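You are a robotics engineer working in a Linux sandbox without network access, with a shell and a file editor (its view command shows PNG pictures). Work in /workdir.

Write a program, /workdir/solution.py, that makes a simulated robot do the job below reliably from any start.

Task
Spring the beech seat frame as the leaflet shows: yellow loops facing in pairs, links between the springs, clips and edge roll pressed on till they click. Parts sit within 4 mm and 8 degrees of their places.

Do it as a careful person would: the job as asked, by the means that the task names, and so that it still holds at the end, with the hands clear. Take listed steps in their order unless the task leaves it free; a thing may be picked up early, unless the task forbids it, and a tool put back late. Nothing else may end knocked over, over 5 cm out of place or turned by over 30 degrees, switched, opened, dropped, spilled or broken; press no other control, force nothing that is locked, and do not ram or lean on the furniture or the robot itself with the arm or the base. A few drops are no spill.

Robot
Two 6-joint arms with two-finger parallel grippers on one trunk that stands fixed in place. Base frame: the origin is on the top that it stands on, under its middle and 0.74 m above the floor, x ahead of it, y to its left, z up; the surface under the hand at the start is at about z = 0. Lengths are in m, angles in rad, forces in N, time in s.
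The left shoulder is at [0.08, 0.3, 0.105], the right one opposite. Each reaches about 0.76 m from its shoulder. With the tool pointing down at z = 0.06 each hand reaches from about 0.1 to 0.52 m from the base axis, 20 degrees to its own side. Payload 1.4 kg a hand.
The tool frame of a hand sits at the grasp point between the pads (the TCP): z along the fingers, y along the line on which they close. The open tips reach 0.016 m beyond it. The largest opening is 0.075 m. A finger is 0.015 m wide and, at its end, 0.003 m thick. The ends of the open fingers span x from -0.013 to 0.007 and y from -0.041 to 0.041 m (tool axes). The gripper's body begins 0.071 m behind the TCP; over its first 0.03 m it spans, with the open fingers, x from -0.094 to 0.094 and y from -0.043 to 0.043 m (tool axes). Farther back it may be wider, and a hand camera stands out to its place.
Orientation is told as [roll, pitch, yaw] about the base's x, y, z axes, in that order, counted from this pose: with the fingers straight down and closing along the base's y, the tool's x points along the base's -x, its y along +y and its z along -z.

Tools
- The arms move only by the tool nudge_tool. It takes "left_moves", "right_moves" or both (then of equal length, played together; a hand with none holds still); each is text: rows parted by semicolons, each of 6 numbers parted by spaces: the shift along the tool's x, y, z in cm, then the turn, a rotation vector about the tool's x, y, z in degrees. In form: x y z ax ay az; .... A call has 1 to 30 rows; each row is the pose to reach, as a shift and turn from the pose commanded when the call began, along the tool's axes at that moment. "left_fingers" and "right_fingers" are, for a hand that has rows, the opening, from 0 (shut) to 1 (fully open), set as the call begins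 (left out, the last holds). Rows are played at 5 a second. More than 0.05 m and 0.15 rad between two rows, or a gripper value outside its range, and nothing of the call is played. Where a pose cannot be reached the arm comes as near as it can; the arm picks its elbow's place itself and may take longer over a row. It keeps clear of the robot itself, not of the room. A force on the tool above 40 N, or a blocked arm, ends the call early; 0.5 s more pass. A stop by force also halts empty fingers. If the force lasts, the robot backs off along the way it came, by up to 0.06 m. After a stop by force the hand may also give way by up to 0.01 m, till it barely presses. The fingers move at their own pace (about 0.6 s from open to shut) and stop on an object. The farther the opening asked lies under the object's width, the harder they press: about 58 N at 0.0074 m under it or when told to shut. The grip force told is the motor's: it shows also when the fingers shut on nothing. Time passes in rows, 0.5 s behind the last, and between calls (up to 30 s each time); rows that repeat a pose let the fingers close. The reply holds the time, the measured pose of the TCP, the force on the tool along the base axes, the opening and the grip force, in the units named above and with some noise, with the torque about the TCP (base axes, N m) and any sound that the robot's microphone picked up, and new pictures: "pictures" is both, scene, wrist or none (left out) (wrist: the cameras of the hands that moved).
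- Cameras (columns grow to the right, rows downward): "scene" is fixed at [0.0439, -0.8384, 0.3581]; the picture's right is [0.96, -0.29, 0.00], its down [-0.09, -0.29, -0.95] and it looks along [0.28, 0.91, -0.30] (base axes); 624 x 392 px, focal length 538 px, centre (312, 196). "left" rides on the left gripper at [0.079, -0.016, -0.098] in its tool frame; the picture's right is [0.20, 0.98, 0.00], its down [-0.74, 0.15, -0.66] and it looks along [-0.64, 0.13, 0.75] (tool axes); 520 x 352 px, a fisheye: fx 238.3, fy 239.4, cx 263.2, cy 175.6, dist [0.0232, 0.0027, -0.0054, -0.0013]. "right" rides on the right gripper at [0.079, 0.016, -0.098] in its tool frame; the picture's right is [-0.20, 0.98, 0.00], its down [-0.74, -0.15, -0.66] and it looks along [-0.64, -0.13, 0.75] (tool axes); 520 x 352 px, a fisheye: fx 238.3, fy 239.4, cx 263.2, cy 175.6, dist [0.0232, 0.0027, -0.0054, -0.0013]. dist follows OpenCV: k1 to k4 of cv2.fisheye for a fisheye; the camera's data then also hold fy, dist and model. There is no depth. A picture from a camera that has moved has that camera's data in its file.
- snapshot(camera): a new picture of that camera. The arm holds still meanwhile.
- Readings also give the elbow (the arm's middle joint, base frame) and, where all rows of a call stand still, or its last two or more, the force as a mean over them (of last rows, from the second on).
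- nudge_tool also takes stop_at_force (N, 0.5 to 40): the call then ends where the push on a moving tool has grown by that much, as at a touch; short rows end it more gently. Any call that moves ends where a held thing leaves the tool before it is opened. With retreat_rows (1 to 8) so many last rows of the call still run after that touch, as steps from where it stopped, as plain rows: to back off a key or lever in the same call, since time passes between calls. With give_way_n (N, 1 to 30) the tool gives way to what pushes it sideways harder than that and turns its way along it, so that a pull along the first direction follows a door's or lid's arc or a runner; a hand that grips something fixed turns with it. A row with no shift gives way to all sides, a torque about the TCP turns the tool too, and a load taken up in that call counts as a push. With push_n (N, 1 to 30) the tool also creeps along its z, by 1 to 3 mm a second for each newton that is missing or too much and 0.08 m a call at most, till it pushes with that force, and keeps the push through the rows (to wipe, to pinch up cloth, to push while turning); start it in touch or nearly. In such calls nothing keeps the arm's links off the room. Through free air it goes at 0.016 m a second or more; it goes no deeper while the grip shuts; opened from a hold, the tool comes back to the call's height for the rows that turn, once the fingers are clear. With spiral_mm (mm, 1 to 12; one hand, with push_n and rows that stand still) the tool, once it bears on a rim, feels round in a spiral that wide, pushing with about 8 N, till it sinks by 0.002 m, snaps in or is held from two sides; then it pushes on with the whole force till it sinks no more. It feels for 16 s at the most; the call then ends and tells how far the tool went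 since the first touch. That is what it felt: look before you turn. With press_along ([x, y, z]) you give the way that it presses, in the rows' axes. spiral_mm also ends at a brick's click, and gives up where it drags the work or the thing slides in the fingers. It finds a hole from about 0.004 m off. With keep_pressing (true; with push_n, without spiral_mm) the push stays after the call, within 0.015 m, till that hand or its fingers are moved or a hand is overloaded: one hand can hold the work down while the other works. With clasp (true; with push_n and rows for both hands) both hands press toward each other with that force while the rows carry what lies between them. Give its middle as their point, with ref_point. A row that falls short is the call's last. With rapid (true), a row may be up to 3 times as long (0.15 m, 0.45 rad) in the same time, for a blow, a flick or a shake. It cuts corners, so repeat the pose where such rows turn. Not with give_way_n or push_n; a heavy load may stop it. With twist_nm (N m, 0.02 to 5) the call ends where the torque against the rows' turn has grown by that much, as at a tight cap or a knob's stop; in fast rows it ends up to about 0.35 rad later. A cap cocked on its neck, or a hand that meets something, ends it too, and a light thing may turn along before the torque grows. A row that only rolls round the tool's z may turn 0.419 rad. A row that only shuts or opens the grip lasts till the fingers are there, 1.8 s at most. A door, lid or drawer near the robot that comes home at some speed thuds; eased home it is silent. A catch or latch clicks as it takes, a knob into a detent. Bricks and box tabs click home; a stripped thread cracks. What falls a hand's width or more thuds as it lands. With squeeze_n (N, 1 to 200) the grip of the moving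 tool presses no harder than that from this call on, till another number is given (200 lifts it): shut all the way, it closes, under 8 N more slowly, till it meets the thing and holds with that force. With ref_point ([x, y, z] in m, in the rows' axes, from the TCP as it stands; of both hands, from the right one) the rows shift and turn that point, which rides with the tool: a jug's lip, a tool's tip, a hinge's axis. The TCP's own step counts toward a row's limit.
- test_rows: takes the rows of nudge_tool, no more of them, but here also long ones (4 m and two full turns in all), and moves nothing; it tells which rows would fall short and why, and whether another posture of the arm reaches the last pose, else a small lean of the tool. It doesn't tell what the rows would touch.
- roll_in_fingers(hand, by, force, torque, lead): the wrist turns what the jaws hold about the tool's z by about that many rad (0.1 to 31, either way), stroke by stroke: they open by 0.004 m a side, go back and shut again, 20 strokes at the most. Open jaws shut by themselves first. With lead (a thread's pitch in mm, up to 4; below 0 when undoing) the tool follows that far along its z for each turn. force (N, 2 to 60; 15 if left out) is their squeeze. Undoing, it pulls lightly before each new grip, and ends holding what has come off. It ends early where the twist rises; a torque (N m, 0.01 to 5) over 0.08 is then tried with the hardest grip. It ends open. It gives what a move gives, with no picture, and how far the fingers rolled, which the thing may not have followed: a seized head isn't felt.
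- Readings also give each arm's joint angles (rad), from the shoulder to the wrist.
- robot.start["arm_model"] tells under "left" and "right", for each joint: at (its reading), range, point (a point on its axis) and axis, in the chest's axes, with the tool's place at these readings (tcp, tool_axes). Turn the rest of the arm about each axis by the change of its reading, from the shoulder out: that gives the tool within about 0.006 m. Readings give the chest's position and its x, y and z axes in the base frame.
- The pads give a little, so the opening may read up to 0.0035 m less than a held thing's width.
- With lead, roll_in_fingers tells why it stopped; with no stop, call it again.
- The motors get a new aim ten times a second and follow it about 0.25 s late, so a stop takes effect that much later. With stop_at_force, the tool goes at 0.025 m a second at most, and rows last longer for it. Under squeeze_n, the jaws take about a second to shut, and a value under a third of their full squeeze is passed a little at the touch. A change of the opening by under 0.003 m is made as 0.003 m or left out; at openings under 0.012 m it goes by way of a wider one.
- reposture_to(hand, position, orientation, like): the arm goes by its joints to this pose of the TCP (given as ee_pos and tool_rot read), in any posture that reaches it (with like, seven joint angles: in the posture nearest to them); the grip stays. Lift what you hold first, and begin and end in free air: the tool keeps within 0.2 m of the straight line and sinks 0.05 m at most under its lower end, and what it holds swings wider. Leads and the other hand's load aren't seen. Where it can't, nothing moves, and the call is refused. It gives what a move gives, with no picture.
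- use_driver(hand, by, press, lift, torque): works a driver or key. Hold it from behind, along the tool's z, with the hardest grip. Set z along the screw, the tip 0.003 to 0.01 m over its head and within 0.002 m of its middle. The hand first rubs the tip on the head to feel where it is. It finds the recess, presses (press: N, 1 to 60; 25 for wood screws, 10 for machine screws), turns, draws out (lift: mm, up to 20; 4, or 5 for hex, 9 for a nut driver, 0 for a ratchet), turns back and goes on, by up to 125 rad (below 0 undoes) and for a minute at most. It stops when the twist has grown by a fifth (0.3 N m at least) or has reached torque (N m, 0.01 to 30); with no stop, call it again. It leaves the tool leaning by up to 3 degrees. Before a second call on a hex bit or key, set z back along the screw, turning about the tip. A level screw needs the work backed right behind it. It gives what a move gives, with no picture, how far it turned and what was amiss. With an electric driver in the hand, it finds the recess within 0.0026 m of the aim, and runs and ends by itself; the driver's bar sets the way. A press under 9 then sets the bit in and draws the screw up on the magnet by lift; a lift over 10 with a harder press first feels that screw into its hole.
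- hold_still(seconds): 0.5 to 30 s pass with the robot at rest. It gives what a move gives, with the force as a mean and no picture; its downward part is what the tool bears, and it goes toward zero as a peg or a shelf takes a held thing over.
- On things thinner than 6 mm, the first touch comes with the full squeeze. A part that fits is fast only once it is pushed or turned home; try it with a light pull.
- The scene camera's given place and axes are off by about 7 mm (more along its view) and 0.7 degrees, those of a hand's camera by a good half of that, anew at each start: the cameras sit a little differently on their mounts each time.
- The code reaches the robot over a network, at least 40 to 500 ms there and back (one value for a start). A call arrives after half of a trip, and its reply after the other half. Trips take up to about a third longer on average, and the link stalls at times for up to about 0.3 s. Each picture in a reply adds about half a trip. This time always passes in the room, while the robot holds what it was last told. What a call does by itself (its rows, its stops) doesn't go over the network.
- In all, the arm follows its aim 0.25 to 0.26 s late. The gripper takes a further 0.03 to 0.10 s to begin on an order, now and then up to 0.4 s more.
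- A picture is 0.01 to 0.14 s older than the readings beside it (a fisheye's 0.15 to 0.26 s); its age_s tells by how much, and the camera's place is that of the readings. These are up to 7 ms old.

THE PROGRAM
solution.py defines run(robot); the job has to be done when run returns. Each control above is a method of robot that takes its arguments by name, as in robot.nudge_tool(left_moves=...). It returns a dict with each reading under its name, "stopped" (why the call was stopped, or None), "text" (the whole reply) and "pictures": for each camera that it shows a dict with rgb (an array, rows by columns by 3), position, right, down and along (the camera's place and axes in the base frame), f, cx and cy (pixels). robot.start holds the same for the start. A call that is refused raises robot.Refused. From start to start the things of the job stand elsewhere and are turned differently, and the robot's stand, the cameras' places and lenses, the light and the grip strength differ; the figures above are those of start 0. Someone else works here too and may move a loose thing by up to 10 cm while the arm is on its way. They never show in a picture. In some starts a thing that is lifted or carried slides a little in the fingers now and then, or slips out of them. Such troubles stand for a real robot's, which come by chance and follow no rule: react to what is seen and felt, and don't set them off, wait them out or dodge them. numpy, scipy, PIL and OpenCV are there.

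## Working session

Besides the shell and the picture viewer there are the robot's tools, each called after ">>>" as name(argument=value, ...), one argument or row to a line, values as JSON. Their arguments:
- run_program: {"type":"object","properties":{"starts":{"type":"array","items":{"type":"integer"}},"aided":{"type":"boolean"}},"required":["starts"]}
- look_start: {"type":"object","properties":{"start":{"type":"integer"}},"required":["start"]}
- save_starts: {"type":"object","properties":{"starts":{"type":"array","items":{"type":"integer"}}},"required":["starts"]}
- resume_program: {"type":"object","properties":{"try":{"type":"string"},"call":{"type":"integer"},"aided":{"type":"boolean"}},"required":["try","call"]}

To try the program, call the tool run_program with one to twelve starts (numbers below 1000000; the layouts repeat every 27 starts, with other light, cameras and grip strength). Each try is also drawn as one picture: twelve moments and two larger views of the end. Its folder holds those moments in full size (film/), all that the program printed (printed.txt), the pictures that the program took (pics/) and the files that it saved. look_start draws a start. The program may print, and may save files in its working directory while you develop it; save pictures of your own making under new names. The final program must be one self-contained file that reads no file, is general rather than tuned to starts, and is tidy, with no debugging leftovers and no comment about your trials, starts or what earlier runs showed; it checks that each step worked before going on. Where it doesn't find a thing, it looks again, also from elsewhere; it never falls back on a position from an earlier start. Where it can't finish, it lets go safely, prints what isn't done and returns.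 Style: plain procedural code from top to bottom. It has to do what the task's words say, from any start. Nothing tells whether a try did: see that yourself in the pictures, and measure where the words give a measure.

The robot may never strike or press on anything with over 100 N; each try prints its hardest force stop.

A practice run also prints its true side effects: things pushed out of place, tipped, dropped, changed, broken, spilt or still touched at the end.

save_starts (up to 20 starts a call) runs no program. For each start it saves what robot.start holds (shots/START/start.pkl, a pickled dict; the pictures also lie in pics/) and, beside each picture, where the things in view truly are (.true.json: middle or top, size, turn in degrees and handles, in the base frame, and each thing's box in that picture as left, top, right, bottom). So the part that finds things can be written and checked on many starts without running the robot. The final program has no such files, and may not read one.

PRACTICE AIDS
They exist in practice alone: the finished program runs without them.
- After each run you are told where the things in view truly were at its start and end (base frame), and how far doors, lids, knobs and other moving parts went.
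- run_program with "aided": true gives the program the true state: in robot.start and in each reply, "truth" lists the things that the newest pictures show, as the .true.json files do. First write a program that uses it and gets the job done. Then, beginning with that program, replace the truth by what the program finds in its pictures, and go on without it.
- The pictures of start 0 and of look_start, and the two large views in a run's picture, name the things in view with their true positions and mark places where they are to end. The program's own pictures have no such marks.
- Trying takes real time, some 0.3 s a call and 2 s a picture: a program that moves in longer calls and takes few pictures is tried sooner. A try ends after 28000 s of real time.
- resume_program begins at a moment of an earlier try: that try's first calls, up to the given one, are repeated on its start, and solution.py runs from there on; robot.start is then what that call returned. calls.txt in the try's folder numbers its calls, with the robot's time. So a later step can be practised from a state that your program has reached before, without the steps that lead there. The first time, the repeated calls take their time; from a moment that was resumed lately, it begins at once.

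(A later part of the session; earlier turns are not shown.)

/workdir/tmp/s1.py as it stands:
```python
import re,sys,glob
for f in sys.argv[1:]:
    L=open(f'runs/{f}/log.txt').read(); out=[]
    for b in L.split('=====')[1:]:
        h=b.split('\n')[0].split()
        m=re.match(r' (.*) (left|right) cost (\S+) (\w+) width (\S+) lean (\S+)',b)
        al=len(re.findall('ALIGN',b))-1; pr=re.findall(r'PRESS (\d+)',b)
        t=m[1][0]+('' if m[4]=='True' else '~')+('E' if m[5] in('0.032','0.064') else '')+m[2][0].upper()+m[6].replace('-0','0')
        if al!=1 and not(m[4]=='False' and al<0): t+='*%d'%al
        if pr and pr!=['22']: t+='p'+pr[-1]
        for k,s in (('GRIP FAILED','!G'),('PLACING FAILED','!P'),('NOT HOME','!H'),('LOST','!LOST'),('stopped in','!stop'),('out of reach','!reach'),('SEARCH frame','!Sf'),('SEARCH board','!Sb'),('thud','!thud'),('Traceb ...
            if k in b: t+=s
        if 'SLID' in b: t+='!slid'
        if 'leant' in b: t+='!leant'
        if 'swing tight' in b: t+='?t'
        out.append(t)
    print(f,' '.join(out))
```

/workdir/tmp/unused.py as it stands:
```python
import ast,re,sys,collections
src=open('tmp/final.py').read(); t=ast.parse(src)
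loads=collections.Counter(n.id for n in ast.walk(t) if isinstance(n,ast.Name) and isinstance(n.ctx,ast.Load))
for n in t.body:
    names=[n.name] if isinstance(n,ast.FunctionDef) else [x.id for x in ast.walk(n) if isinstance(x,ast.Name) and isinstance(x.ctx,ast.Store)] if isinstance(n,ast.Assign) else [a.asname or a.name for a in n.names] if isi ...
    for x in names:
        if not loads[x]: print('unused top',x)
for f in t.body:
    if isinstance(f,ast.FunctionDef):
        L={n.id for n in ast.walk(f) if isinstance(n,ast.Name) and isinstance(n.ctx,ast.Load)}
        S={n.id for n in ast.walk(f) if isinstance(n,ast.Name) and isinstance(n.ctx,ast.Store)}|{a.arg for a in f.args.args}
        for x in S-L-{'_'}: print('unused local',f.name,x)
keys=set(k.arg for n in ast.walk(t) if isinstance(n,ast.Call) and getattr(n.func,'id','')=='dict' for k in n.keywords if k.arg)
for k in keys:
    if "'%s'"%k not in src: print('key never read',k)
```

>>> run_program(
  starts=[237,238,239,240,241,242,243,244,245,246,247,248],
)

```text
start 237: the program ran to its end; ended at 987 s after 376 calls; force stops 0; side effects: none; picture: runs/060_start237/film.png
truly, at the start (base frame, m): beech seat frame middle [0.339, 0.043, 0.022], turned -77.0 degrees; zigzag spring middle [0.156, 0.362, 0.01], turned -178.0 degrees; zigzag spring middle [0.273, 0.368, 0.01], turned 7.0 degrees; zigzag spring middle [0.39, 0.377, 0.01], turned -1.0 degrees; zigzag spring middle [0.515, 0.407, 0.01], turned -171.0 degrees; spring link middle [0.542, -0.26, 0.01], turned -72.0 degrees; spring link middle [0.364, -0.274, 0.01], turned 52.0 degrees; spring link middle [0.467, -0.257, 0.01], turned -74.0 degrees; spring link middle [0.486, -0.372, 0.01], turned -124.0 degrees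; spring clip middle [0.18, -0.255, 0.019], turned -79.0 degrees; spring clip middle [0.188, -0.3, 0.019], turned -79.0 degrees; spring clip middle [0.197, -0.346, 0.019], turned -79.0 degrees; spring clip middle [0.205, -0.391, 0.019], turned -79.0 degrees; spring clip middle [0.235, -0.245, 0.019], turned -79.0 degrees; spring clip middle [0.243, -0.29, 0.019], turned -79.0 degrees; spring clip middle [0.252, -0.335, 0.019], turned -79.0 degrees
truly, at the end (base frame, m): beech seat frame middle [0.339, 0.043, 0.022], turned -77.0 degrees; zigzag spring middle [0.369, -0.046, 0.038], turned 103.0 degrees; zigzag spring middle [0.355, 0.014, 0.038], turned -77.0 degrees; zigzag spring middle [0.328, 0.136, 0.038], turned -77.0 degrees; zigzag spring middle [0.341, 0.074, 0.038], turned 102.0 degrees; spring link middle [0.372, 0.05, 0.048], turned 102.0 degrees; spring link middle [0.334, 0.105, 0.048], turned 102.0 degrees; spring link middle [0.324, 0.038, 0.048], turned 103.0 degrees; spring link middle [0.361, -0.015, 0.048], turned -77.0 degrees; spring clip middle [0.234, 0.051, 0.031], turned 103.0 degrees; spring clip middle [0.449, 0.1, 0.031], turned 103.0 degrees; spring clip middle [0.477, -0.021, 0.031], turned -77.0 degrees; spring clip middle [0.248, -0.009, 0.031], turned -77.0 degrees; spring clip middle [0.436, 0.161, 0.031], turned -78.0 degrees; spring clip middle [0.262, -0.07, 0.031], turned -77.0 degrees; spring clip middle [0.22, 0.112, 0.031], turned -78.0 degrees

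start 238: the program ran to its end; ended at 950 s after 366 calls; force stops 0; side effects: none; picture: runs/060_start238/film.png
truly, at the start (base frame, m): beech seat frame middle [0.359, 0.123, 0.022], turned -96.0 degrees; zigzag spring middle [0.178, 0.459, 0.01], turned 12.0 degrees; zigzag spring middle [0.331, 0.478, 0.01], turned -14.0 degrees; zigzag spring middle [0.428, 0.507, 0.01], turned -3.0 degrees; zigzag spring middle [0.505, 0.491, 0.01], turned 4.0 degrees; spring link middle [0.407, -0.148, 0.01], turned -25.0 degrees; spring link middle [0.392, -0.285, 0.01], turned -91.0 degrees; spring link middle [0.556, -0.185, 0.01], turned -60.0 degrees; spring link middle [0.483, -0.295, 0.01], turned -110.0 degrees; spring clip middle [0.213, -0.16, 0.019], turned -79.0 degrees; spring clip middle [0.222, -0.205, 0.019], turned -79.0 degrees; spring clip middle [0.231, -0.25, 0.019], turned -79.0 degrees; spring clip middle [0.24, -0.295, 0.019], turned -79.0 degrees; spring clip middle [0.267, -0.149, 0.019], turned -79.0 degrees; spring clip middle [0.276, -0.194, 0.019], turned -79.0 degrees; spring clip middle [0.286, -0.239, 0.019], turned -79.0 degrees
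truly, at the end (base frame, m): beech seat frame middle [0.359, 0.123, 0.022], turned -96.0 degrees; zigzag spring middle [0.379, 0.212, 0.038], turned -96.0 degrees; zigzag spring middle [0.36, 0.03, 0.038], turned 84.0 degrees; zigzag spring middle [0.367, 0.091, 0.038], turned -96.0 degrees; zigzag spring middle [0.373, 0.152, 0.038], turned 84.0 degrees; spring link middle [0.376, 0.182, 0.048], turned -96.0 degrees; spring link middle [0.346, 0.123, 0.048], turned 84.0 degrees; spring link middle [0.395, 0.118, 0.048], turned 84.0 degrees; spring link middle [0.364, 0.062, 0.048], turned -96.0 degrees; spring clip middle [0.269, 0.225, 0.031], turned -95.0 degrees; spring clip middle [0.476, 0.08, 0.031], turned -96.0 degrees; spring clip middle [0.263, 0.164, 0.031], turned -96.0 degrees; spring clip middle [0.257, 0.102, 0.031], turned 84.0 degrees; spring clip middle [0.488, 0.203, 0.031], turned -96.0 degrees; spring clip middle [0.482, 0.142, 0.031], turned -96.0 degrees; spring clip middle [0.47, 0.018, 0.031], turned -96.0 degrees

start 239: the program ran to its end; ended at 951 s after 379 calls; force stops 0; side effects: none; picture: runs/060_start239/film.png
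truly, at the start (base frame, m): beech seat frame middle [0.308, 0.186, 0.022], turned -80.0 degrees; zigzag spring middle [0.253, 0.502, 0.01], turned 7.0 degrees; zigzag spring middle [0.348, 0.507, 0.01], turned -1.0 degrees; zigzag spring middle [0.426, 0.536, 0.01], turned -1.0 degrees; zigzag spring middle [0.498, 0.55, 0.01], turned 0.0 degrees; spring link middle [0.351, -0.108, 0.01], turned -72.0 degrees; spring link middle [0.392, -0.24, 0.01], turned -55.0 degrees; spring link middle [0.594, -0.121, 0.01], turned -116.0 degrees; spring link middle [0.512, -0.169, 0.01], turned -75.0 degrees; spring clip middle [0.153, -0.125, 0.019], turned -60.0 degrees; spring clip middle [0.176, -0.165, 0.019], turned -60.0 degrees; spring clip middle [0.199, -0.204, 0.019], turned -60.0 degrees; spring clip middle [0.222, -0.244, 0.019], turned -60.0 degrees; spring clip middle [0.201, -0.097, 0.019], turned -60.0 degrees; spring clip middle [0.224, -0.137, 0.019], turned -60.0 degrees; spring clip middle [0.248, -0.176, 0.019], turned -60.0 degrees
truly, at the end (base frame, m): beech seat frame middle [0.308, 0.186, 0.022], turned -80.0 degrees; zigzag spring middle [0.302, 0.279, 0.038], turned -80.0 degrees; zigzag spring middle [0.324, 0.158, 0.038], turned -80.0 degrees; zigzag spring middle [0.313, 0.216, 0.038], turned 100.0 degrees; zigzag spring middle [0.335, 0.099, 0.038], turned 100.0 degrees; spring link middle [0.308, 0.248, 0.048], turned -79.0 degrees; spring link middle [0.329, 0.129, 0.048], turned 101.0 degrees; spring link middle [0.343, 0.191, 0.048], turned -80.0 degrees; spring link middle [0.296, 0.184, 0.048], turned -80.0 degrees; spring clip middle [0.432, 0.177, 0.031], turned 100.0 degrees; spring clip middle [0.193, 0.26, 0.031], turned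 -80.0 degrees; spring clip middle [0.443, 0.116, 0.031], turned -80.0 degrees; spring clip middle [0.215, 0.138, 0.031], turned 100.0 degrees; spring clip middle [0.41, 0.299, 0.031], turned -80.0 degrees; spring clip middle [0.204, 0.199, 0.031], turned -80.0 degrees; spring clip middle [0.421, 0.238, 0.031], turned -80.0 degrees

start 240: the program ran to its end; ended at 916 s after 361 calls; force stops 0; side effects: none; picture: runs/060_start240/film.png
truly, at the start (base frame, m): beech seat frame middle [0.348, 0.24, 0.022], turned -90.0 degrees; zigzag spring middle [0.178, 0.573, 0.01], turned 0.0 degrees; zigzag spring middle [0.265, 0.59, 0.01], turned -5.0 degrees; zigzag spring middle [0.396, 0.553, 0.01], turned -20.0 degrees; zigzag spring middle [0.508, 0.605, 0.01], turned -1.0 degrees; spring link middle [0.373, -0.067, 0.01], turned -102.0 degrees; spring link middle [0.423, -0.194, 0.01], turned -61.0 degrees; spring link middle [0.522, -0.032, 0.01], turned -94.0 degrees; spring link middle [0.542, -0.2, 0.01], turned -109.0 degrees; spring clip middle [0.194, -0.104, 0.019], turned -79.0 degrees; spring clip middle [0.203, -0.149, 0.019], turned -79.0 degrees; spring clip middle [0.212, -0.194, 0.019], turned -79.0 degrees; spring clip middle [0.22, -0.239, 0.019], turned -79.0 degrees; spring clip middle [0.249, -0.093, 0.019], turned -79.0 degrees; spring clip middle [0.258, -0.138, 0.019], turned -79.0 degrees; spring clip middle [0.267, -0.183, 0.019], turned -79.0 degrees
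truly, at the end (base frame, m): beech seat frame middle [0.348, 0.24, 0.022], turned -90.0 degrees; zigzag spring middle [0.357, 0.333, 0.038], turned -90.0 degrees; zigzag spring middle [0.357, 0.21, 0.038], turned -90.0 degrees; zigzag spring middle [0.357, 0.148, 0.038], turned 90.0 degrees; zigzag spring middle [0.358, 0.271, 0.038], turned 90.0 degrees; spring link middle [0.358, 0.303, 0.048], turned -90.0 degrees; spring link middle [0.333, 0.242, 0.048], turned -90.0 degrees; spring link middle [0.383, 0.24, 0.048], turned -90.0 degrees; spring link middle [0.357, 0.178, 0.048], turned -90.0 degrees; spring clip middle [0.468, 0.334, 0.031], turned -90.0 degrees; spring clip middle [0.247, 0.209, 0.031], turned 90.0 degrees; spring clip middle [0.468, 0.272, 0.031], turned -90.0 degrees; spring clip middle [0.468, 0.148, 0.031], turned -90.0 degrees; spring clip middle [0.247, 0.333, 0.031], turned 90.0 degrees; spring clip middle [0.247, 0.271, 0.031], turned 90.0 degrees; spring clip middle [0.468, 0.21, 0.031], turned -90.0 degrees

start 241: the program ran to its end; ended at 1109 s after 438 calls; force stops 0; side effects: none; picture: runs/060_start241/film.png
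truly, at the start (base frame, m): beech seat frame middle [0.416, 0.112, 0.022], turned -85.0 degrees; zigzag spring middle [0.262, 0.439, 0.01], turned 5.0 degrees; zigzag spring middle [0.353, 0.42, 0.01], turned 1.0 degrees; zigzag spring middle [0.431, 0.439, 0.01], turned -2.0 degrees; zigzag spring middle [0.549, 0.439, 0.01], turned 4.0 degrees; spring link middle [0.433, -0.222, 0.01], turned -80.0 degrees; spring link middle [0.413, -0.342, 0.01], turned -113.0 degrees; spring link middle [0.591, -0.218, 0.01], turned -93.0 degrees; spring link middle [0.526, -0.254, 0.01], turned 75.0 degrees; spring clip middle [0.262, -0.241, 0.019], turned -83.0 degrees; spring clip middle [0.268, -0.286, 0.019], turned -83.0 degrees; spring clip middle [0.273, -0.332, 0.019], turned -83.0 degrees; spring clip middle [0.278, -0.378, 0.019], turned -83.0 degrees; spring clip middle [0.318, -0.234, 0.019], turned -83.0 degrees; spring clip middle [0.323, -0.28, 0.019], turned -83.0 degrees; spring clip middle [0.329, -0.326, 0.019], turned -83.0 degrees
truly, at the end (base frame, m): beech seat frame middle [0.416, 0.112, 0.022], turned -85.0 degrees; zigzag spring middle [0.419, 0.204, 0.038], turned -85.0 degrees; zigzag spring middle [0.428, 0.082, 0.038], turned -85.0 degrees; zigzag spring middle [0.423, 0.143, 0.038], turned 95.0 degrees; zigzag spring middle [0.434, 0.019, 0.038], turned 94.0 degrees; spring link middle [0.421, 0.174, 0.048], turned 95.0 degrees; spring link middle [0.431, 0.051, 0.048], turned -85.0 degrees; spring link middle [0.451, 0.115, 0.048], turned -86.0 degrees; spring link middle [0.403, 0.11, 0.048], turned 94.0 degrees; spring clip middle [0.538, 0.091, 0.031], turned -85.0 degrees; spring clip middle [0.543, 0.029, 0.031], turned -85.0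 degrees; spring clip middle [0.314, 0.135, 0.031], turned -85.0 degrees; spring clip middle [0.309, 0.196, 0.031], turned 94.0 degrees; spring clip middle [0.533, 0.153, 0.031], turned -85.0 degrees; spring clip middle [0.528, 0.215, 0.031], turned -85.0 degrees; spring clip middle [0.324, 0.011, 0.031], turned -86.0 degrees

start 242: the program ran to its end; ended at 1111 s after 387 calls; force stops 0; side effects: none; picture: runs/060_start242/film.png
truly, at the start (base frame, m): beech seat frame middle [0.309, 0.076, 0.022], turned -84.0 degrees; zigzag spring middle [0.199, 0.403, 0.01], turned -5.0 degrees; zigzag spring middle [0.284, 0.4, 0.01], turned 4.0 degrees; zigzag spring middle [0.356, 0.434, 0.01], turned 2.0 degrees; zigzag spring middle [0.439, 0.406, 0.01], turned 7.0 degrees; spring link middle [0.343, -0.262, 0.01], turned -84.0 degrees; spring link middle [0.367, -0.363, 0.01], turned -59.0 degrees; spring link middle [0.437, -0.249, 0.01], turned -78.0 degrees; spring link middle [0.497, -0.303, 0.01], turned -85.0 degrees; spring clip middle [0.165, -0.273, 0.019], turned -69.0 degrees; spring clip middle [0.182, -0.316, 0.019], turned -69.0 degrees; spring clip middle [0.198, -0.359, 0.019], turned -69.0 degrees; spring clip middle [0.215, -0.402, 0.019], turned -69.0 degrees; spring clip middle [0.217, -0.253, 0.019], turned -69.0 degrees; spring clip middle [0.252, -0.286, 0.019], turned -50.0 degrees; spring clip middle [0.251, -0.338, 0.019], turned -69.0 degrees
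truly, at the end (base frame, m): beech seat frame middle [0.309, 0.076, 0.022], turned -84.0 degrees; zigzag spring middle [0.322, 0.045, 0.038], turned -84.0 degrees; zigzag spring middle [0.328, -0.016, 0.038], turned 96.0 degrees; zigzag spring middle [0.309, 0.169, 0.038], turned -84.0 degrees; zigzag spring middle [0.315, 0.105, 0.038], turned 96.0 degrees; spring link middle [0.311, 0.137, 0.048], turned -86.0 degrees; spring link middle [0.325, 0.013, 0.048], turned 96.0 degrees; spring link middle [0.293, 0.072, 0.048], turned 96.0 degrees; spring link middle [0.342, 0.078, 0.048], turned 96.0 degrees; spring clip middle [0.206, 0.096, 0.031], turned 96.0 degrees; spring clip middle [0.212, 0.035, 0.031], turned 96.0 degrees; spring clip middle [0.2, 0.158, 0.031], turned 96.0 degrees; spring clip middle [0.438, -0.005, 0.031], turned -84.0 degrees; spring clip middle [0.419, 0.18, 0.031], turned -84.0 degrees; spring clip middle [0.432, 0.057, 0.031], turned -84.0 degrees; spring clip middle [0.219, -0.027, 0.031], turned -84.0 degrees

start 243: the program ran to its end; ended at 1054 s after 378 calls; force stops 0; side effects: none; picture: runs/060_start243/film.png
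truly, at the start (base frame, m): beech seat frame middle [0.32, 0.131, 0.022], turned 102.0 degrees; zigzag spring middle [0.255, 0.474, 0.01], turned -8.0 degrees; zigzag spring middle [0.339, 0.472, 0.01], turned 0.0 degrees; zigzag spring middle [0.431, 0.491, 0.01], turned -179.0 degrees; zigzag spring middle [0.503, 0.458, 0.01], turned -2.0 degrees; spring link middle [0.356, -0.218, 0.01], turned -91.0 degrees; spring link middle [0.413, -0.17, 0.01], turned -102.0 degrees; spring link middle [0.471, -0.177, 0.01], turned -76.0 degrees; spring link middle [0.548, -0.21, 0.01], turned 174.0 degrees; spring clip middle [0.242, -0.203, 0.019], turned -91.0 degrees; spring clip middle [0.241, -0.249, 0.019], turned -91.0 degrees; spring clip middle [0.24, -0.295, 0.019], turned -91.0 degrees; spring clip middle [0.24, -0.341, 0.019], turned -91.0 degrees; spring clip middle [0.298, -0.204, 0.019], turned -91.0 degrees; spring clip middle [0.297, -0.25, 0.019], turned -91.0 degrees; spring clip middle [0.296, -0.296, 0.019], turned -91.0 degrees
truly, at the end (base frame, m): beech seat frame middle [0.32, 0.131, 0.022], turned 102.0 degrees; zigzag spring middle [0.303, 0.159, 0.038], turned 102.0 degrees; zigzag spring middle [0.316, 0.1, 0.038], turned -78.0 degrees; zigzag spring middle [0.329, 0.039, 0.038], turned 102.0 degrees; zigzag spring middle [0.291, 0.219, 0.038], turned -78.0 degrees; spring link middle [0.323, 0.068, 0.048], turned -78.0 degrees; spring link middle [0.298, 0.189, 0.048], turned -79.0 degrees; spring link middle [0.286, 0.124, 0.048], turned -78.0 degrees; spring link middle [0.334, 0.135, 0.048], turned -78.0 degrees; spring clip middle [0.412, 0.182, 0.031], turned -78.0 degrees; spring clip middle [0.424, 0.121, 0.031], turned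 -78.0 degrees; spring clip middle [0.208, 0.076, 0.031], turned -79.0 degrees; spring clip middle [0.183, 0.198, 0.031], turned 102.0 degrees; spring clip middle [0.399, 0.242, 0.031], turned -79.0 degrees; spring clip middle [0.221, 0.016, 0.031], turned -78.0 degrees; spring clip middle [0.437, 0.06, 0.031], turned -78.0 degrees

start 244: the program ran to its end; ended at 1123 s after 418 calls; force stops 0; side effects: none; picture: runs/060_start244/film.png
truly, at the start (base frame, m): beech seat frame middle [0.319, 0.194, 0.022], turned 0.0 degrees; zigzag spring middle [0.142, 0.558, 0.01], turned -28.0 degrees; zigzag spring middle [0.318, 0.569, 0.01], turned -30.0 degrees; zigzag spring middle [0.435, 0.607, 0.01], turned 0.0 degrees; zigzag spring middle [0.557, 0.591, 0.01], turned -5.0 degrees; spring link middle [0.427, -0.071, 0.01], turned 103.0 degrees; spring link middle [0.443, -0.211, 0.01], turned -123.0 degrees; spring link middle [0.566, -0.114, 0.01], turned 27.0 degrees; spring link middle [0.489, -0.097, 0.01], turned -86.0 degrees; spring clip middle [0.209, -0.061, 0.019], turned -79.0 degrees; spring clip middle [0.218, -0.106, 0.019], turned -79.0 degrees; spring clip middle [0.227, -0.151, 0.019], turned -79.0 degrees; spring clip middle [0.236, -0.196, 0.019], turned -79.0 degrees; spring clip middle [0.264, -0.05, 0.019], turned -79.0 degrees; spring clip middle [0.273, -0.095, 0.019], turned -79.0 degrees; spring clip middle [0.282, -0.14, 0.019], turned -79.0 degrees
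truly, at the end (base frame, m): beech seat frame middle [0.319, 0.194, 0.022], turned 0.0 degrees; zigzag spring middle [0.227, 0.204, 0.038], turned 0.0 degrees; zigzag spring middle [0.35, 0.203, 0.038], turned -1.0 degrees; zigzag spring middle [0.288, 0.203, 0.038], turned -180.0 degrees; zigzag spring middle [0.412, 0.204, 0.038], turned 180.0 degrees; spring link middle [0.381, 0.203, 0.048], turned -180.0 degrees; spring link middle [0.32, 0.228, 0.048], turned 179.0 degrees; spring link middle [0.319, 0.179, 0.048], turned -1.0 degrees; spring link middle [0.259, 0.204, 0.048], turned 0.0 degrees; spring clip middle [0.288, 0.314, 0.031], turned 0.0 degrees; spring clip middle [0.226, 0.315, 0.031], turned -1.0 degrees; spring clip middle [0.287, 0.094, 0.031], turned 0.0 degrees; spring clip middle [0.225, 0.094, 0.031], turned 0.0 degrees; spring clip middle [0.411, 0.093, 0.031], turned 180.0 degrees; spring clip middle [0.412, 0.314, 0.031], turned -1.0 degrees; spring clip middle [0.35, 0.314, 0.031], turned -1.0 degrees

start 245: the program ran to its end; ended at 1197 s after 406 calls; force stops 0; side effects: none; picture: runs/060_start245/film.png
truly, at the start (base frame, m): beech seat frame middle [0.357, 0.053, 0.022], turned -91.0 degrees; zigzag spring middle [0.216, 0.365, 0.01], turned -7.0 degrees; zigzag spring middle [0.303, 0.374, 0.01], turned 2.0 degrees; zigzag spring middle [0.393, 0.375, 0.01], turned -9.0 degrees; zigzag spring middle [0.484, 0.408, 0.01], turned 2.0 degrees; spring link middle [0.399, -0.253, 0.01], turned -60.0 degrees; spring link middle [0.345, -0.4, 0.01], turned 41.0 degrees; spring link middle [0.478, -0.305, 0.01], turned 117.0 degrees; spring link middle [0.542, -0.28, 0.01], turned -53.0 degrees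; spring clip middle [0.19, -0.272, 0.019], turned -89.0 degrees; spring clip middle [0.191, -0.318, 0.019], turned -89.0 degrees; spring clip middle [0.192, -0.364, 0.019], turned -89.0 degrees; spring clip middle [0.193, -0.41, 0.019], turned -89.0 degrees; spring clip middle [0.246, -0.271, 0.019], turned -89.0 degrees; spring clip middle [0.247, -0.317, 0.019], turned -89.0 degrees; spring clip middle [0.248, -0.363, 0.019], turned -89.0 degrees
truly, at the end (base frame, m): beech seat frame middle [0.357, 0.053, 0.022], turned -91.0 degrees; zigzag spring middle [0.368, 0.083, 0.038], turned 89.0 degrees; zigzag spring middle [0.367, 0.021, 0.038], turned -91.0 degrees; zigzag spring middle [0.368, 0.146, 0.038], turned -91.0 degrees; zigzag spring middle [0.366, -0.041, 0.038], turned 89.0 degrees; spring link middle [0.368, 0.114, 0.048], turned 89.0 degrees; spring link middle [0.367, -0.009, 0.048], turned 89.0 degrees; spring link middle [0.343, 0.052, 0.048], turned -91.0 degrees; spring link middle [0.392, 0.052, 0.048], turned 89.0 degrees; spring clip middle [0.476, -0.042, 0.031], turned 89.0 degrees; spring clip middle [0.478, 0.082, 0.031], turned 89.0 degrees; spring clip middle [0.257, 0.085, 0.031], turned 89.0 degrees; spring clip middle [0.258, 0.147, 0.031], turned 89.0 degrees; spring clip middle [0.478, 0.144, 0.031], turned -91.0 degrees; spring clip middle [0.256, 0.023, 0.031], turned -91.0 degrees; edge roll middle [0.221, 0.054, 0.045], turned 89.0 degrees

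start 246: the program ran to its end; ended at 1155 s after 417 calls; force stops 0; side effects: none; picture: runs/060_start246/film.png
truly, at the start (base frame, m): beech seat frame middle [0.345, 0.027, 0.022], turned -91.0 degrees; zigzag spring middle [0.153, 0.339, 0.01], turned 0.0 degrees; zigzag spring middle [0.299, 0.374, 0.01], turned 12.0 degrees; zigzag spring middle [0.397, 0.348, 0.01], turned -5.0 degrees; zigzag spring middle [0.498, 0.416, 0.01], turned 8.0 degrees; spring link middle [0.367, -0.301, 0.01], turned 156.0 degrees; spring link middle [0.555, -0.373, 0.01], turned -88.0 degrees; spring link middle [0.596, -0.237, 0.01], turned -85.0 degrees; spring link middle [0.493, -0.283, 0.01], turned -68.0 degrees; spring clip middle [0.208, -0.269, 0.019], turned -111.0 degrees; spring clip middle [0.192, -0.312, 0.019], turned -111.0 degrees; spring clip middle [0.176, -0.355, 0.019], turned -111.0 degrees; spring clip middle [0.159, -0.398, 0.019], turned -111.0 degrees; spring clip middle [0.261, -0.289, 0.019], turned -111.0 degrees; spring clip middle [0.244, -0.332, 0.019], turned -111.0 degrees; spring clip middle [0.228, -0.375, 0.019], turned -111.0 degrees
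truly, at the end (base frame, m): beech seat frame middle [0.344, 0.027, 0.022], turned -91.0 degrees; zigzag spring middle [0.354, -0.065, 0.038], turned 89.0 degrees; zigzag spring middle [0.355, -0.003, 0.038], turned -91.0 degrees; zigzag spring middle [0.356, 0.12, 0.038], turned -90.0 degrees; zigzag spring middle [0.355, 0.058, 0.038], turned 89.0 degrees; spring link middle [0.357, 0.088, 0.048], turned -90.0 degrees; spring link middle [0.329, 0.029, 0.048], turned 90.0 degrees; spring link middle [0.379, 0.026, 0.048], turned -90.0 degrees; spring link middle [0.354, -0.033, 0.048], turned 89.0 degrees; spring clip middle [0.466, 0.119, 0.031], turned -91.0 degrees; spring clip middle [0.464, -0.067, 0.031], turned 89.0 degrees; spring clip middle [0.245, 0.059, 0.031], turned 89.0 degrees; spring clip middle [0.464, -0.005, 0.031], turned -91.0 degrees; spring clip middle [0.465, 0.057, 0.031], turned -91.0 degrees; spring clip middle [0.245, 0.121, 0.031], turned 90.0 degrees; spring clip middle [0.244, -0.003, 0.031], turned -90.0 degrees

start 247: the program ran to its end; ended at 1150 s after 456 calls; force stops 0; side effects: none; picture: runs/060_start247/film.png
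truly, at the start (base frame, m): beech seat frame middle [0.393, 0.124, 0.022], turned -3.0 degrees; zigzag spring middle [0.252, 0.439, 0.01], turned -7.0 degrees; zigzag spring middle [0.339, 0.417, 0.01], turned -4.0 degrees; zigzag spring middle [0.421, 0.419, 0.01], turned -2.0 degrees; zigzag spring middle [0.588, 0.502, 0.01], turned 13.0 degrees; spring link middle [0.416, -0.241, 0.01], turned -54.0 degrees; spring link middle [0.399, -0.354, 0.01], turned -122.0 degrees; spring link middle [0.618, -0.207, 0.01], turned 148.0 degrees; spring link middle [0.547, -0.286, 0.01], turned -77.0 degrees; spring clip middle [0.195, -0.245, 0.019], turned -71.0 degrees; spring clip middle [0.21, -0.288, 0.019], turned -71.0 degrees; spring clip middle [0.225, -0.332, 0.019], turned -71.0 degrees; spring clip middle [0.24, -0.375, 0.019], turned -71.0 degrees; spring clip middle [0.248, -0.226, 0.019], turned -71.0 degrees; spring clip middle [0.263, -0.27, 0.019], turned -71.0 degrees; spring clip middle [0.278, -0.313, 0.019], turned -71.0 degrees
truly, at the end (base frame, m): beech seat frame middle [0.393, 0.124, 0.022], turned -3.0 degrees; zigzag spring middle [0.363, 0.136, 0.038], turned 177.0 degrees; zigzag spring middle [0.302, 0.14, 0.038], turned -3.0 degrees; zigzag spring middle [0.423, 0.133, 0.038], turned -3.0 degrees; zigzag spring middle [0.487, 0.13, 0.038], turned 177.0 degrees; spring link middle [0.455, 0.131, 0.048], turned -3.0 degrees; spring link middle [0.332, 0.138, 0.048], turned -2.0 degrees; spring link middle [0.391, 0.11, 0.048], turned 177.0 degrees; spring link middle [0.394, 0.159, 0.048], turned -3.0 degrees; spring clip middle [0.368, 0.246, 0.031], turned -3.0 degrees; spring clip middle [0.43, 0.243, 0.031], turned -3.0 degrees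; spring clip middle [0.481, 0.02, 0.031], turned -3.0 degrees; spring clip middle [0.492, 0.24, 0.031], turned -3.0 degrees; spring clip middle [0.306, 0.249, 0.031], turned -3.0 degrees; spring clip middle [0.419, 0.023, 0.031], turned -3.0 degrees; spring clip middle [0.357, 0.026, 0.031], turned -3.0 degrees

start 248: the program ran to its end; ended at 1047 s after 400 calls; force stops 0; side effects: none; picture: runs/060_start248/film.png
truly, at the start (base frame, m): beech seat frame middle [0.396, 0.119, 0.022], turned -95.0 degrees; zigzag spring middle [0.163, 0.387, 0.01], turned 178.0 degrees; zigzag spring middle [0.325, 0.493, 0.01], turned -17.0 degrees; zigzag spring middle [0.419, 0.465, 0.01], turned 0.0 degrees; zigzag spring middle [0.519, 0.465, 0.01], turned 10.0 degrees; spring link middle [0.45, -0.188, 0.01], turned -77.0 degrees; spring link middle [0.437, -0.274, 0.01], turned -94.0 degrees; spring link middle [0.507, -0.198, 0.01], turned -78.0 degrees; spring link middle [0.578, -0.213, 0.01], turned 3.0 degrees; spring clip middle [0.307, -0.161, 0.019], turned -128.0 degrees; spring clip middle [0.279, -0.197, 0.019], turned -128.0 degrees; spring clip middle [0.25, -0.233, 0.019], turned -128.0 degrees; spring clip middle [0.222, -0.269, 0.019], turned -128.0 degrees; spring clip middle [0.351, -0.196, 0.019], turned -128.0 degrees; spring clip middle [0.323, -0.232, 0.019], turned -128.0 degrees; spring clip middle [0.294, -0.268, 0.019], turned -128.0 degrees
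truly, at the end (base frame, m): beech seat frame middle [0.396, 0.119, 0.022], turned -95.0 degrees; zigzag spring middle [0.398, 0.026, 0.038], turned 86.0 degrees; zigzag spring middle [0.403, 0.087, 0.038], turned -95.0 degrees; zigzag spring middle [0.413, 0.21, 0.038], turned -95.0 degrees; zigzag spring middle [0.407, 0.146, 0.038], turned 85.0 degrees; spring link middle [0.409, 0.178, 0.048], turned 84.0 degrees; spring link middle [0.38, 0.119, 0.048], turned -95.0 degrees; spring link middle [0.428, 0.115, 0.048], turned -95.0 degrees; spring link middle [0.4, 0.057, 0.048], turned 86.0 degrees; spring clip middle [0.518, 0.14, 0.031], turned -95.0 degrees; spring clip middle [0.513, 0.078, 0.031], turned -95.0 degrees; spring clip middle [0.523, 0.202, 0.031], turned -94.0 degrees; spring clip middle [0.298, 0.157, 0.031], turned 86.0 degrees; spring clip middle [0.303, 0.219, 0.031], turned -95.0 degrees; spring clip middle [0.288, 0.034, 0.031], turned -95.0 degrees; spring clip middle [0.508, 0.016, 0.031], turned -95.0 degrees
```

```bash
cd /workdir && ./final.sh tmp/final.py; awk 'length>135 {print FILENAME": "FNR": "length}' tmp/final.py; python3 tmp/unused.py; wc -l tmp/final.py; python3 tmp/s1.py $(ls runs | grep ^060); cat final.sh
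```

```text
unused top run
1874 tmp/final.py
060_start237 sL10 sL5 s~L-35 sL15 sL15 c~R-35 cL15 cEL35 cR-35 cER-10 cR25*2 cR5 cR-5 cR0 lR20 lR10 lR20 lR10 eR0p29
060_start238 sL5 sL0 sL-20 sL10*2 cEL25*2 cEL25 cEL15 cER20*2 cR25!reach cEL15 cR-10 cR5 lL30 lR15*-1!G lR15 lR30 lR25 eR15p29!reach
060_start239 sL0 sL0 s~L15 sL0 sL0?t cL-30?t cEL20 cEL20 cER15?t cL-5?t cL10 cR5?t cL0?t lR20 lL15?t lR40?t lR30?t eR15p29?t
060_start240 sL0 sL0 sL25 sL5?t cEL30?t cEL25 cEL20 cL-5 cL-5 cR-10?t cL10?t cL-5*2?t lR35 lL15?t lL-30*-1!G lL-30 lL40 eL0p29
060_start241 sL10 sL5 s~L15 sL15 sL0 c~R10 cL30 c~R10 cL15 c~R10 cL20 cEL35*2 cER35*2 cR30*2 cR15 cR10 l~R0 lL10 lR30 l~ER25 lL15 lR35 eR15p29
060_start242 sL10 sL5 s~L10 sL5 s~L0 sL15 cR25 cR-35!reach cR-35*2 cR35*2 cEL35 cR-15 cR15 cR0 lR25 lR10 lR20 lR15 eR5p29
060_start243 s~L0 sL0 sL5 sL10 sL0 cEL35 cEL30 cEL25 cER25 cR30 cR20 cR10 cR5 lR35 lR20 lR25 lR30 e~R15 eL10p29
060_start244 sL0 sL0 s~L15 sL0 s~L35 sL5?t cL-10?t cR20?t cR15*3 cR10 cL-5?t cL-5 cL5*2 cL0?t l~R5!G lER30*2 lL20?t l~R25?t lL15?t l~R0?t lL15?t eL0p29
060_start245 sL10 sL0 s~L5 sL15 sL-20 c~R-25*3 cL15*2 c~R0 cL10 cER-20*2 cR30 cR-10 cER10 cR5 cR0 lR30 lR15 lR25 lR15 eR10p29
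060_start246 sL10 sL0 s~L10 sL5 s~L-40 sL15 c~ER0 cL10 cR-35 cER-30 cER30!reach cER-15 cER20!reach cR-10 cR0 lR20 lR5 lER20 lR15*2 eR0p29
060_start247 sL5 sL0 s~L0 sL0 s~L30 sL10 c~ER-5 cL0 c~ER-30 cL0 c~R5*3 cL0 cEL30*2 cER25!reach cR15 cR10 cR5 l~R0 lL25 lR-15*-1!G lR-15 lR-30 lR35 eR10p29
060_start248 sL5 sL0 sL15 sL10 cL35 cL35!reach cR30*2!reach cL30 cR-15*2 cL20*2 cR-10*2 cR5 l~R5!G l~R0 lL5 lR20 lR35*3 lR25 eR15*2p29
#!/bin/sh
# final build: no dev lines
cd /workdir; cat src/*.py | grep -v '# dev$' > ${1:-solution.py}; python3 -m py_compile ${1:-solution.py}
```

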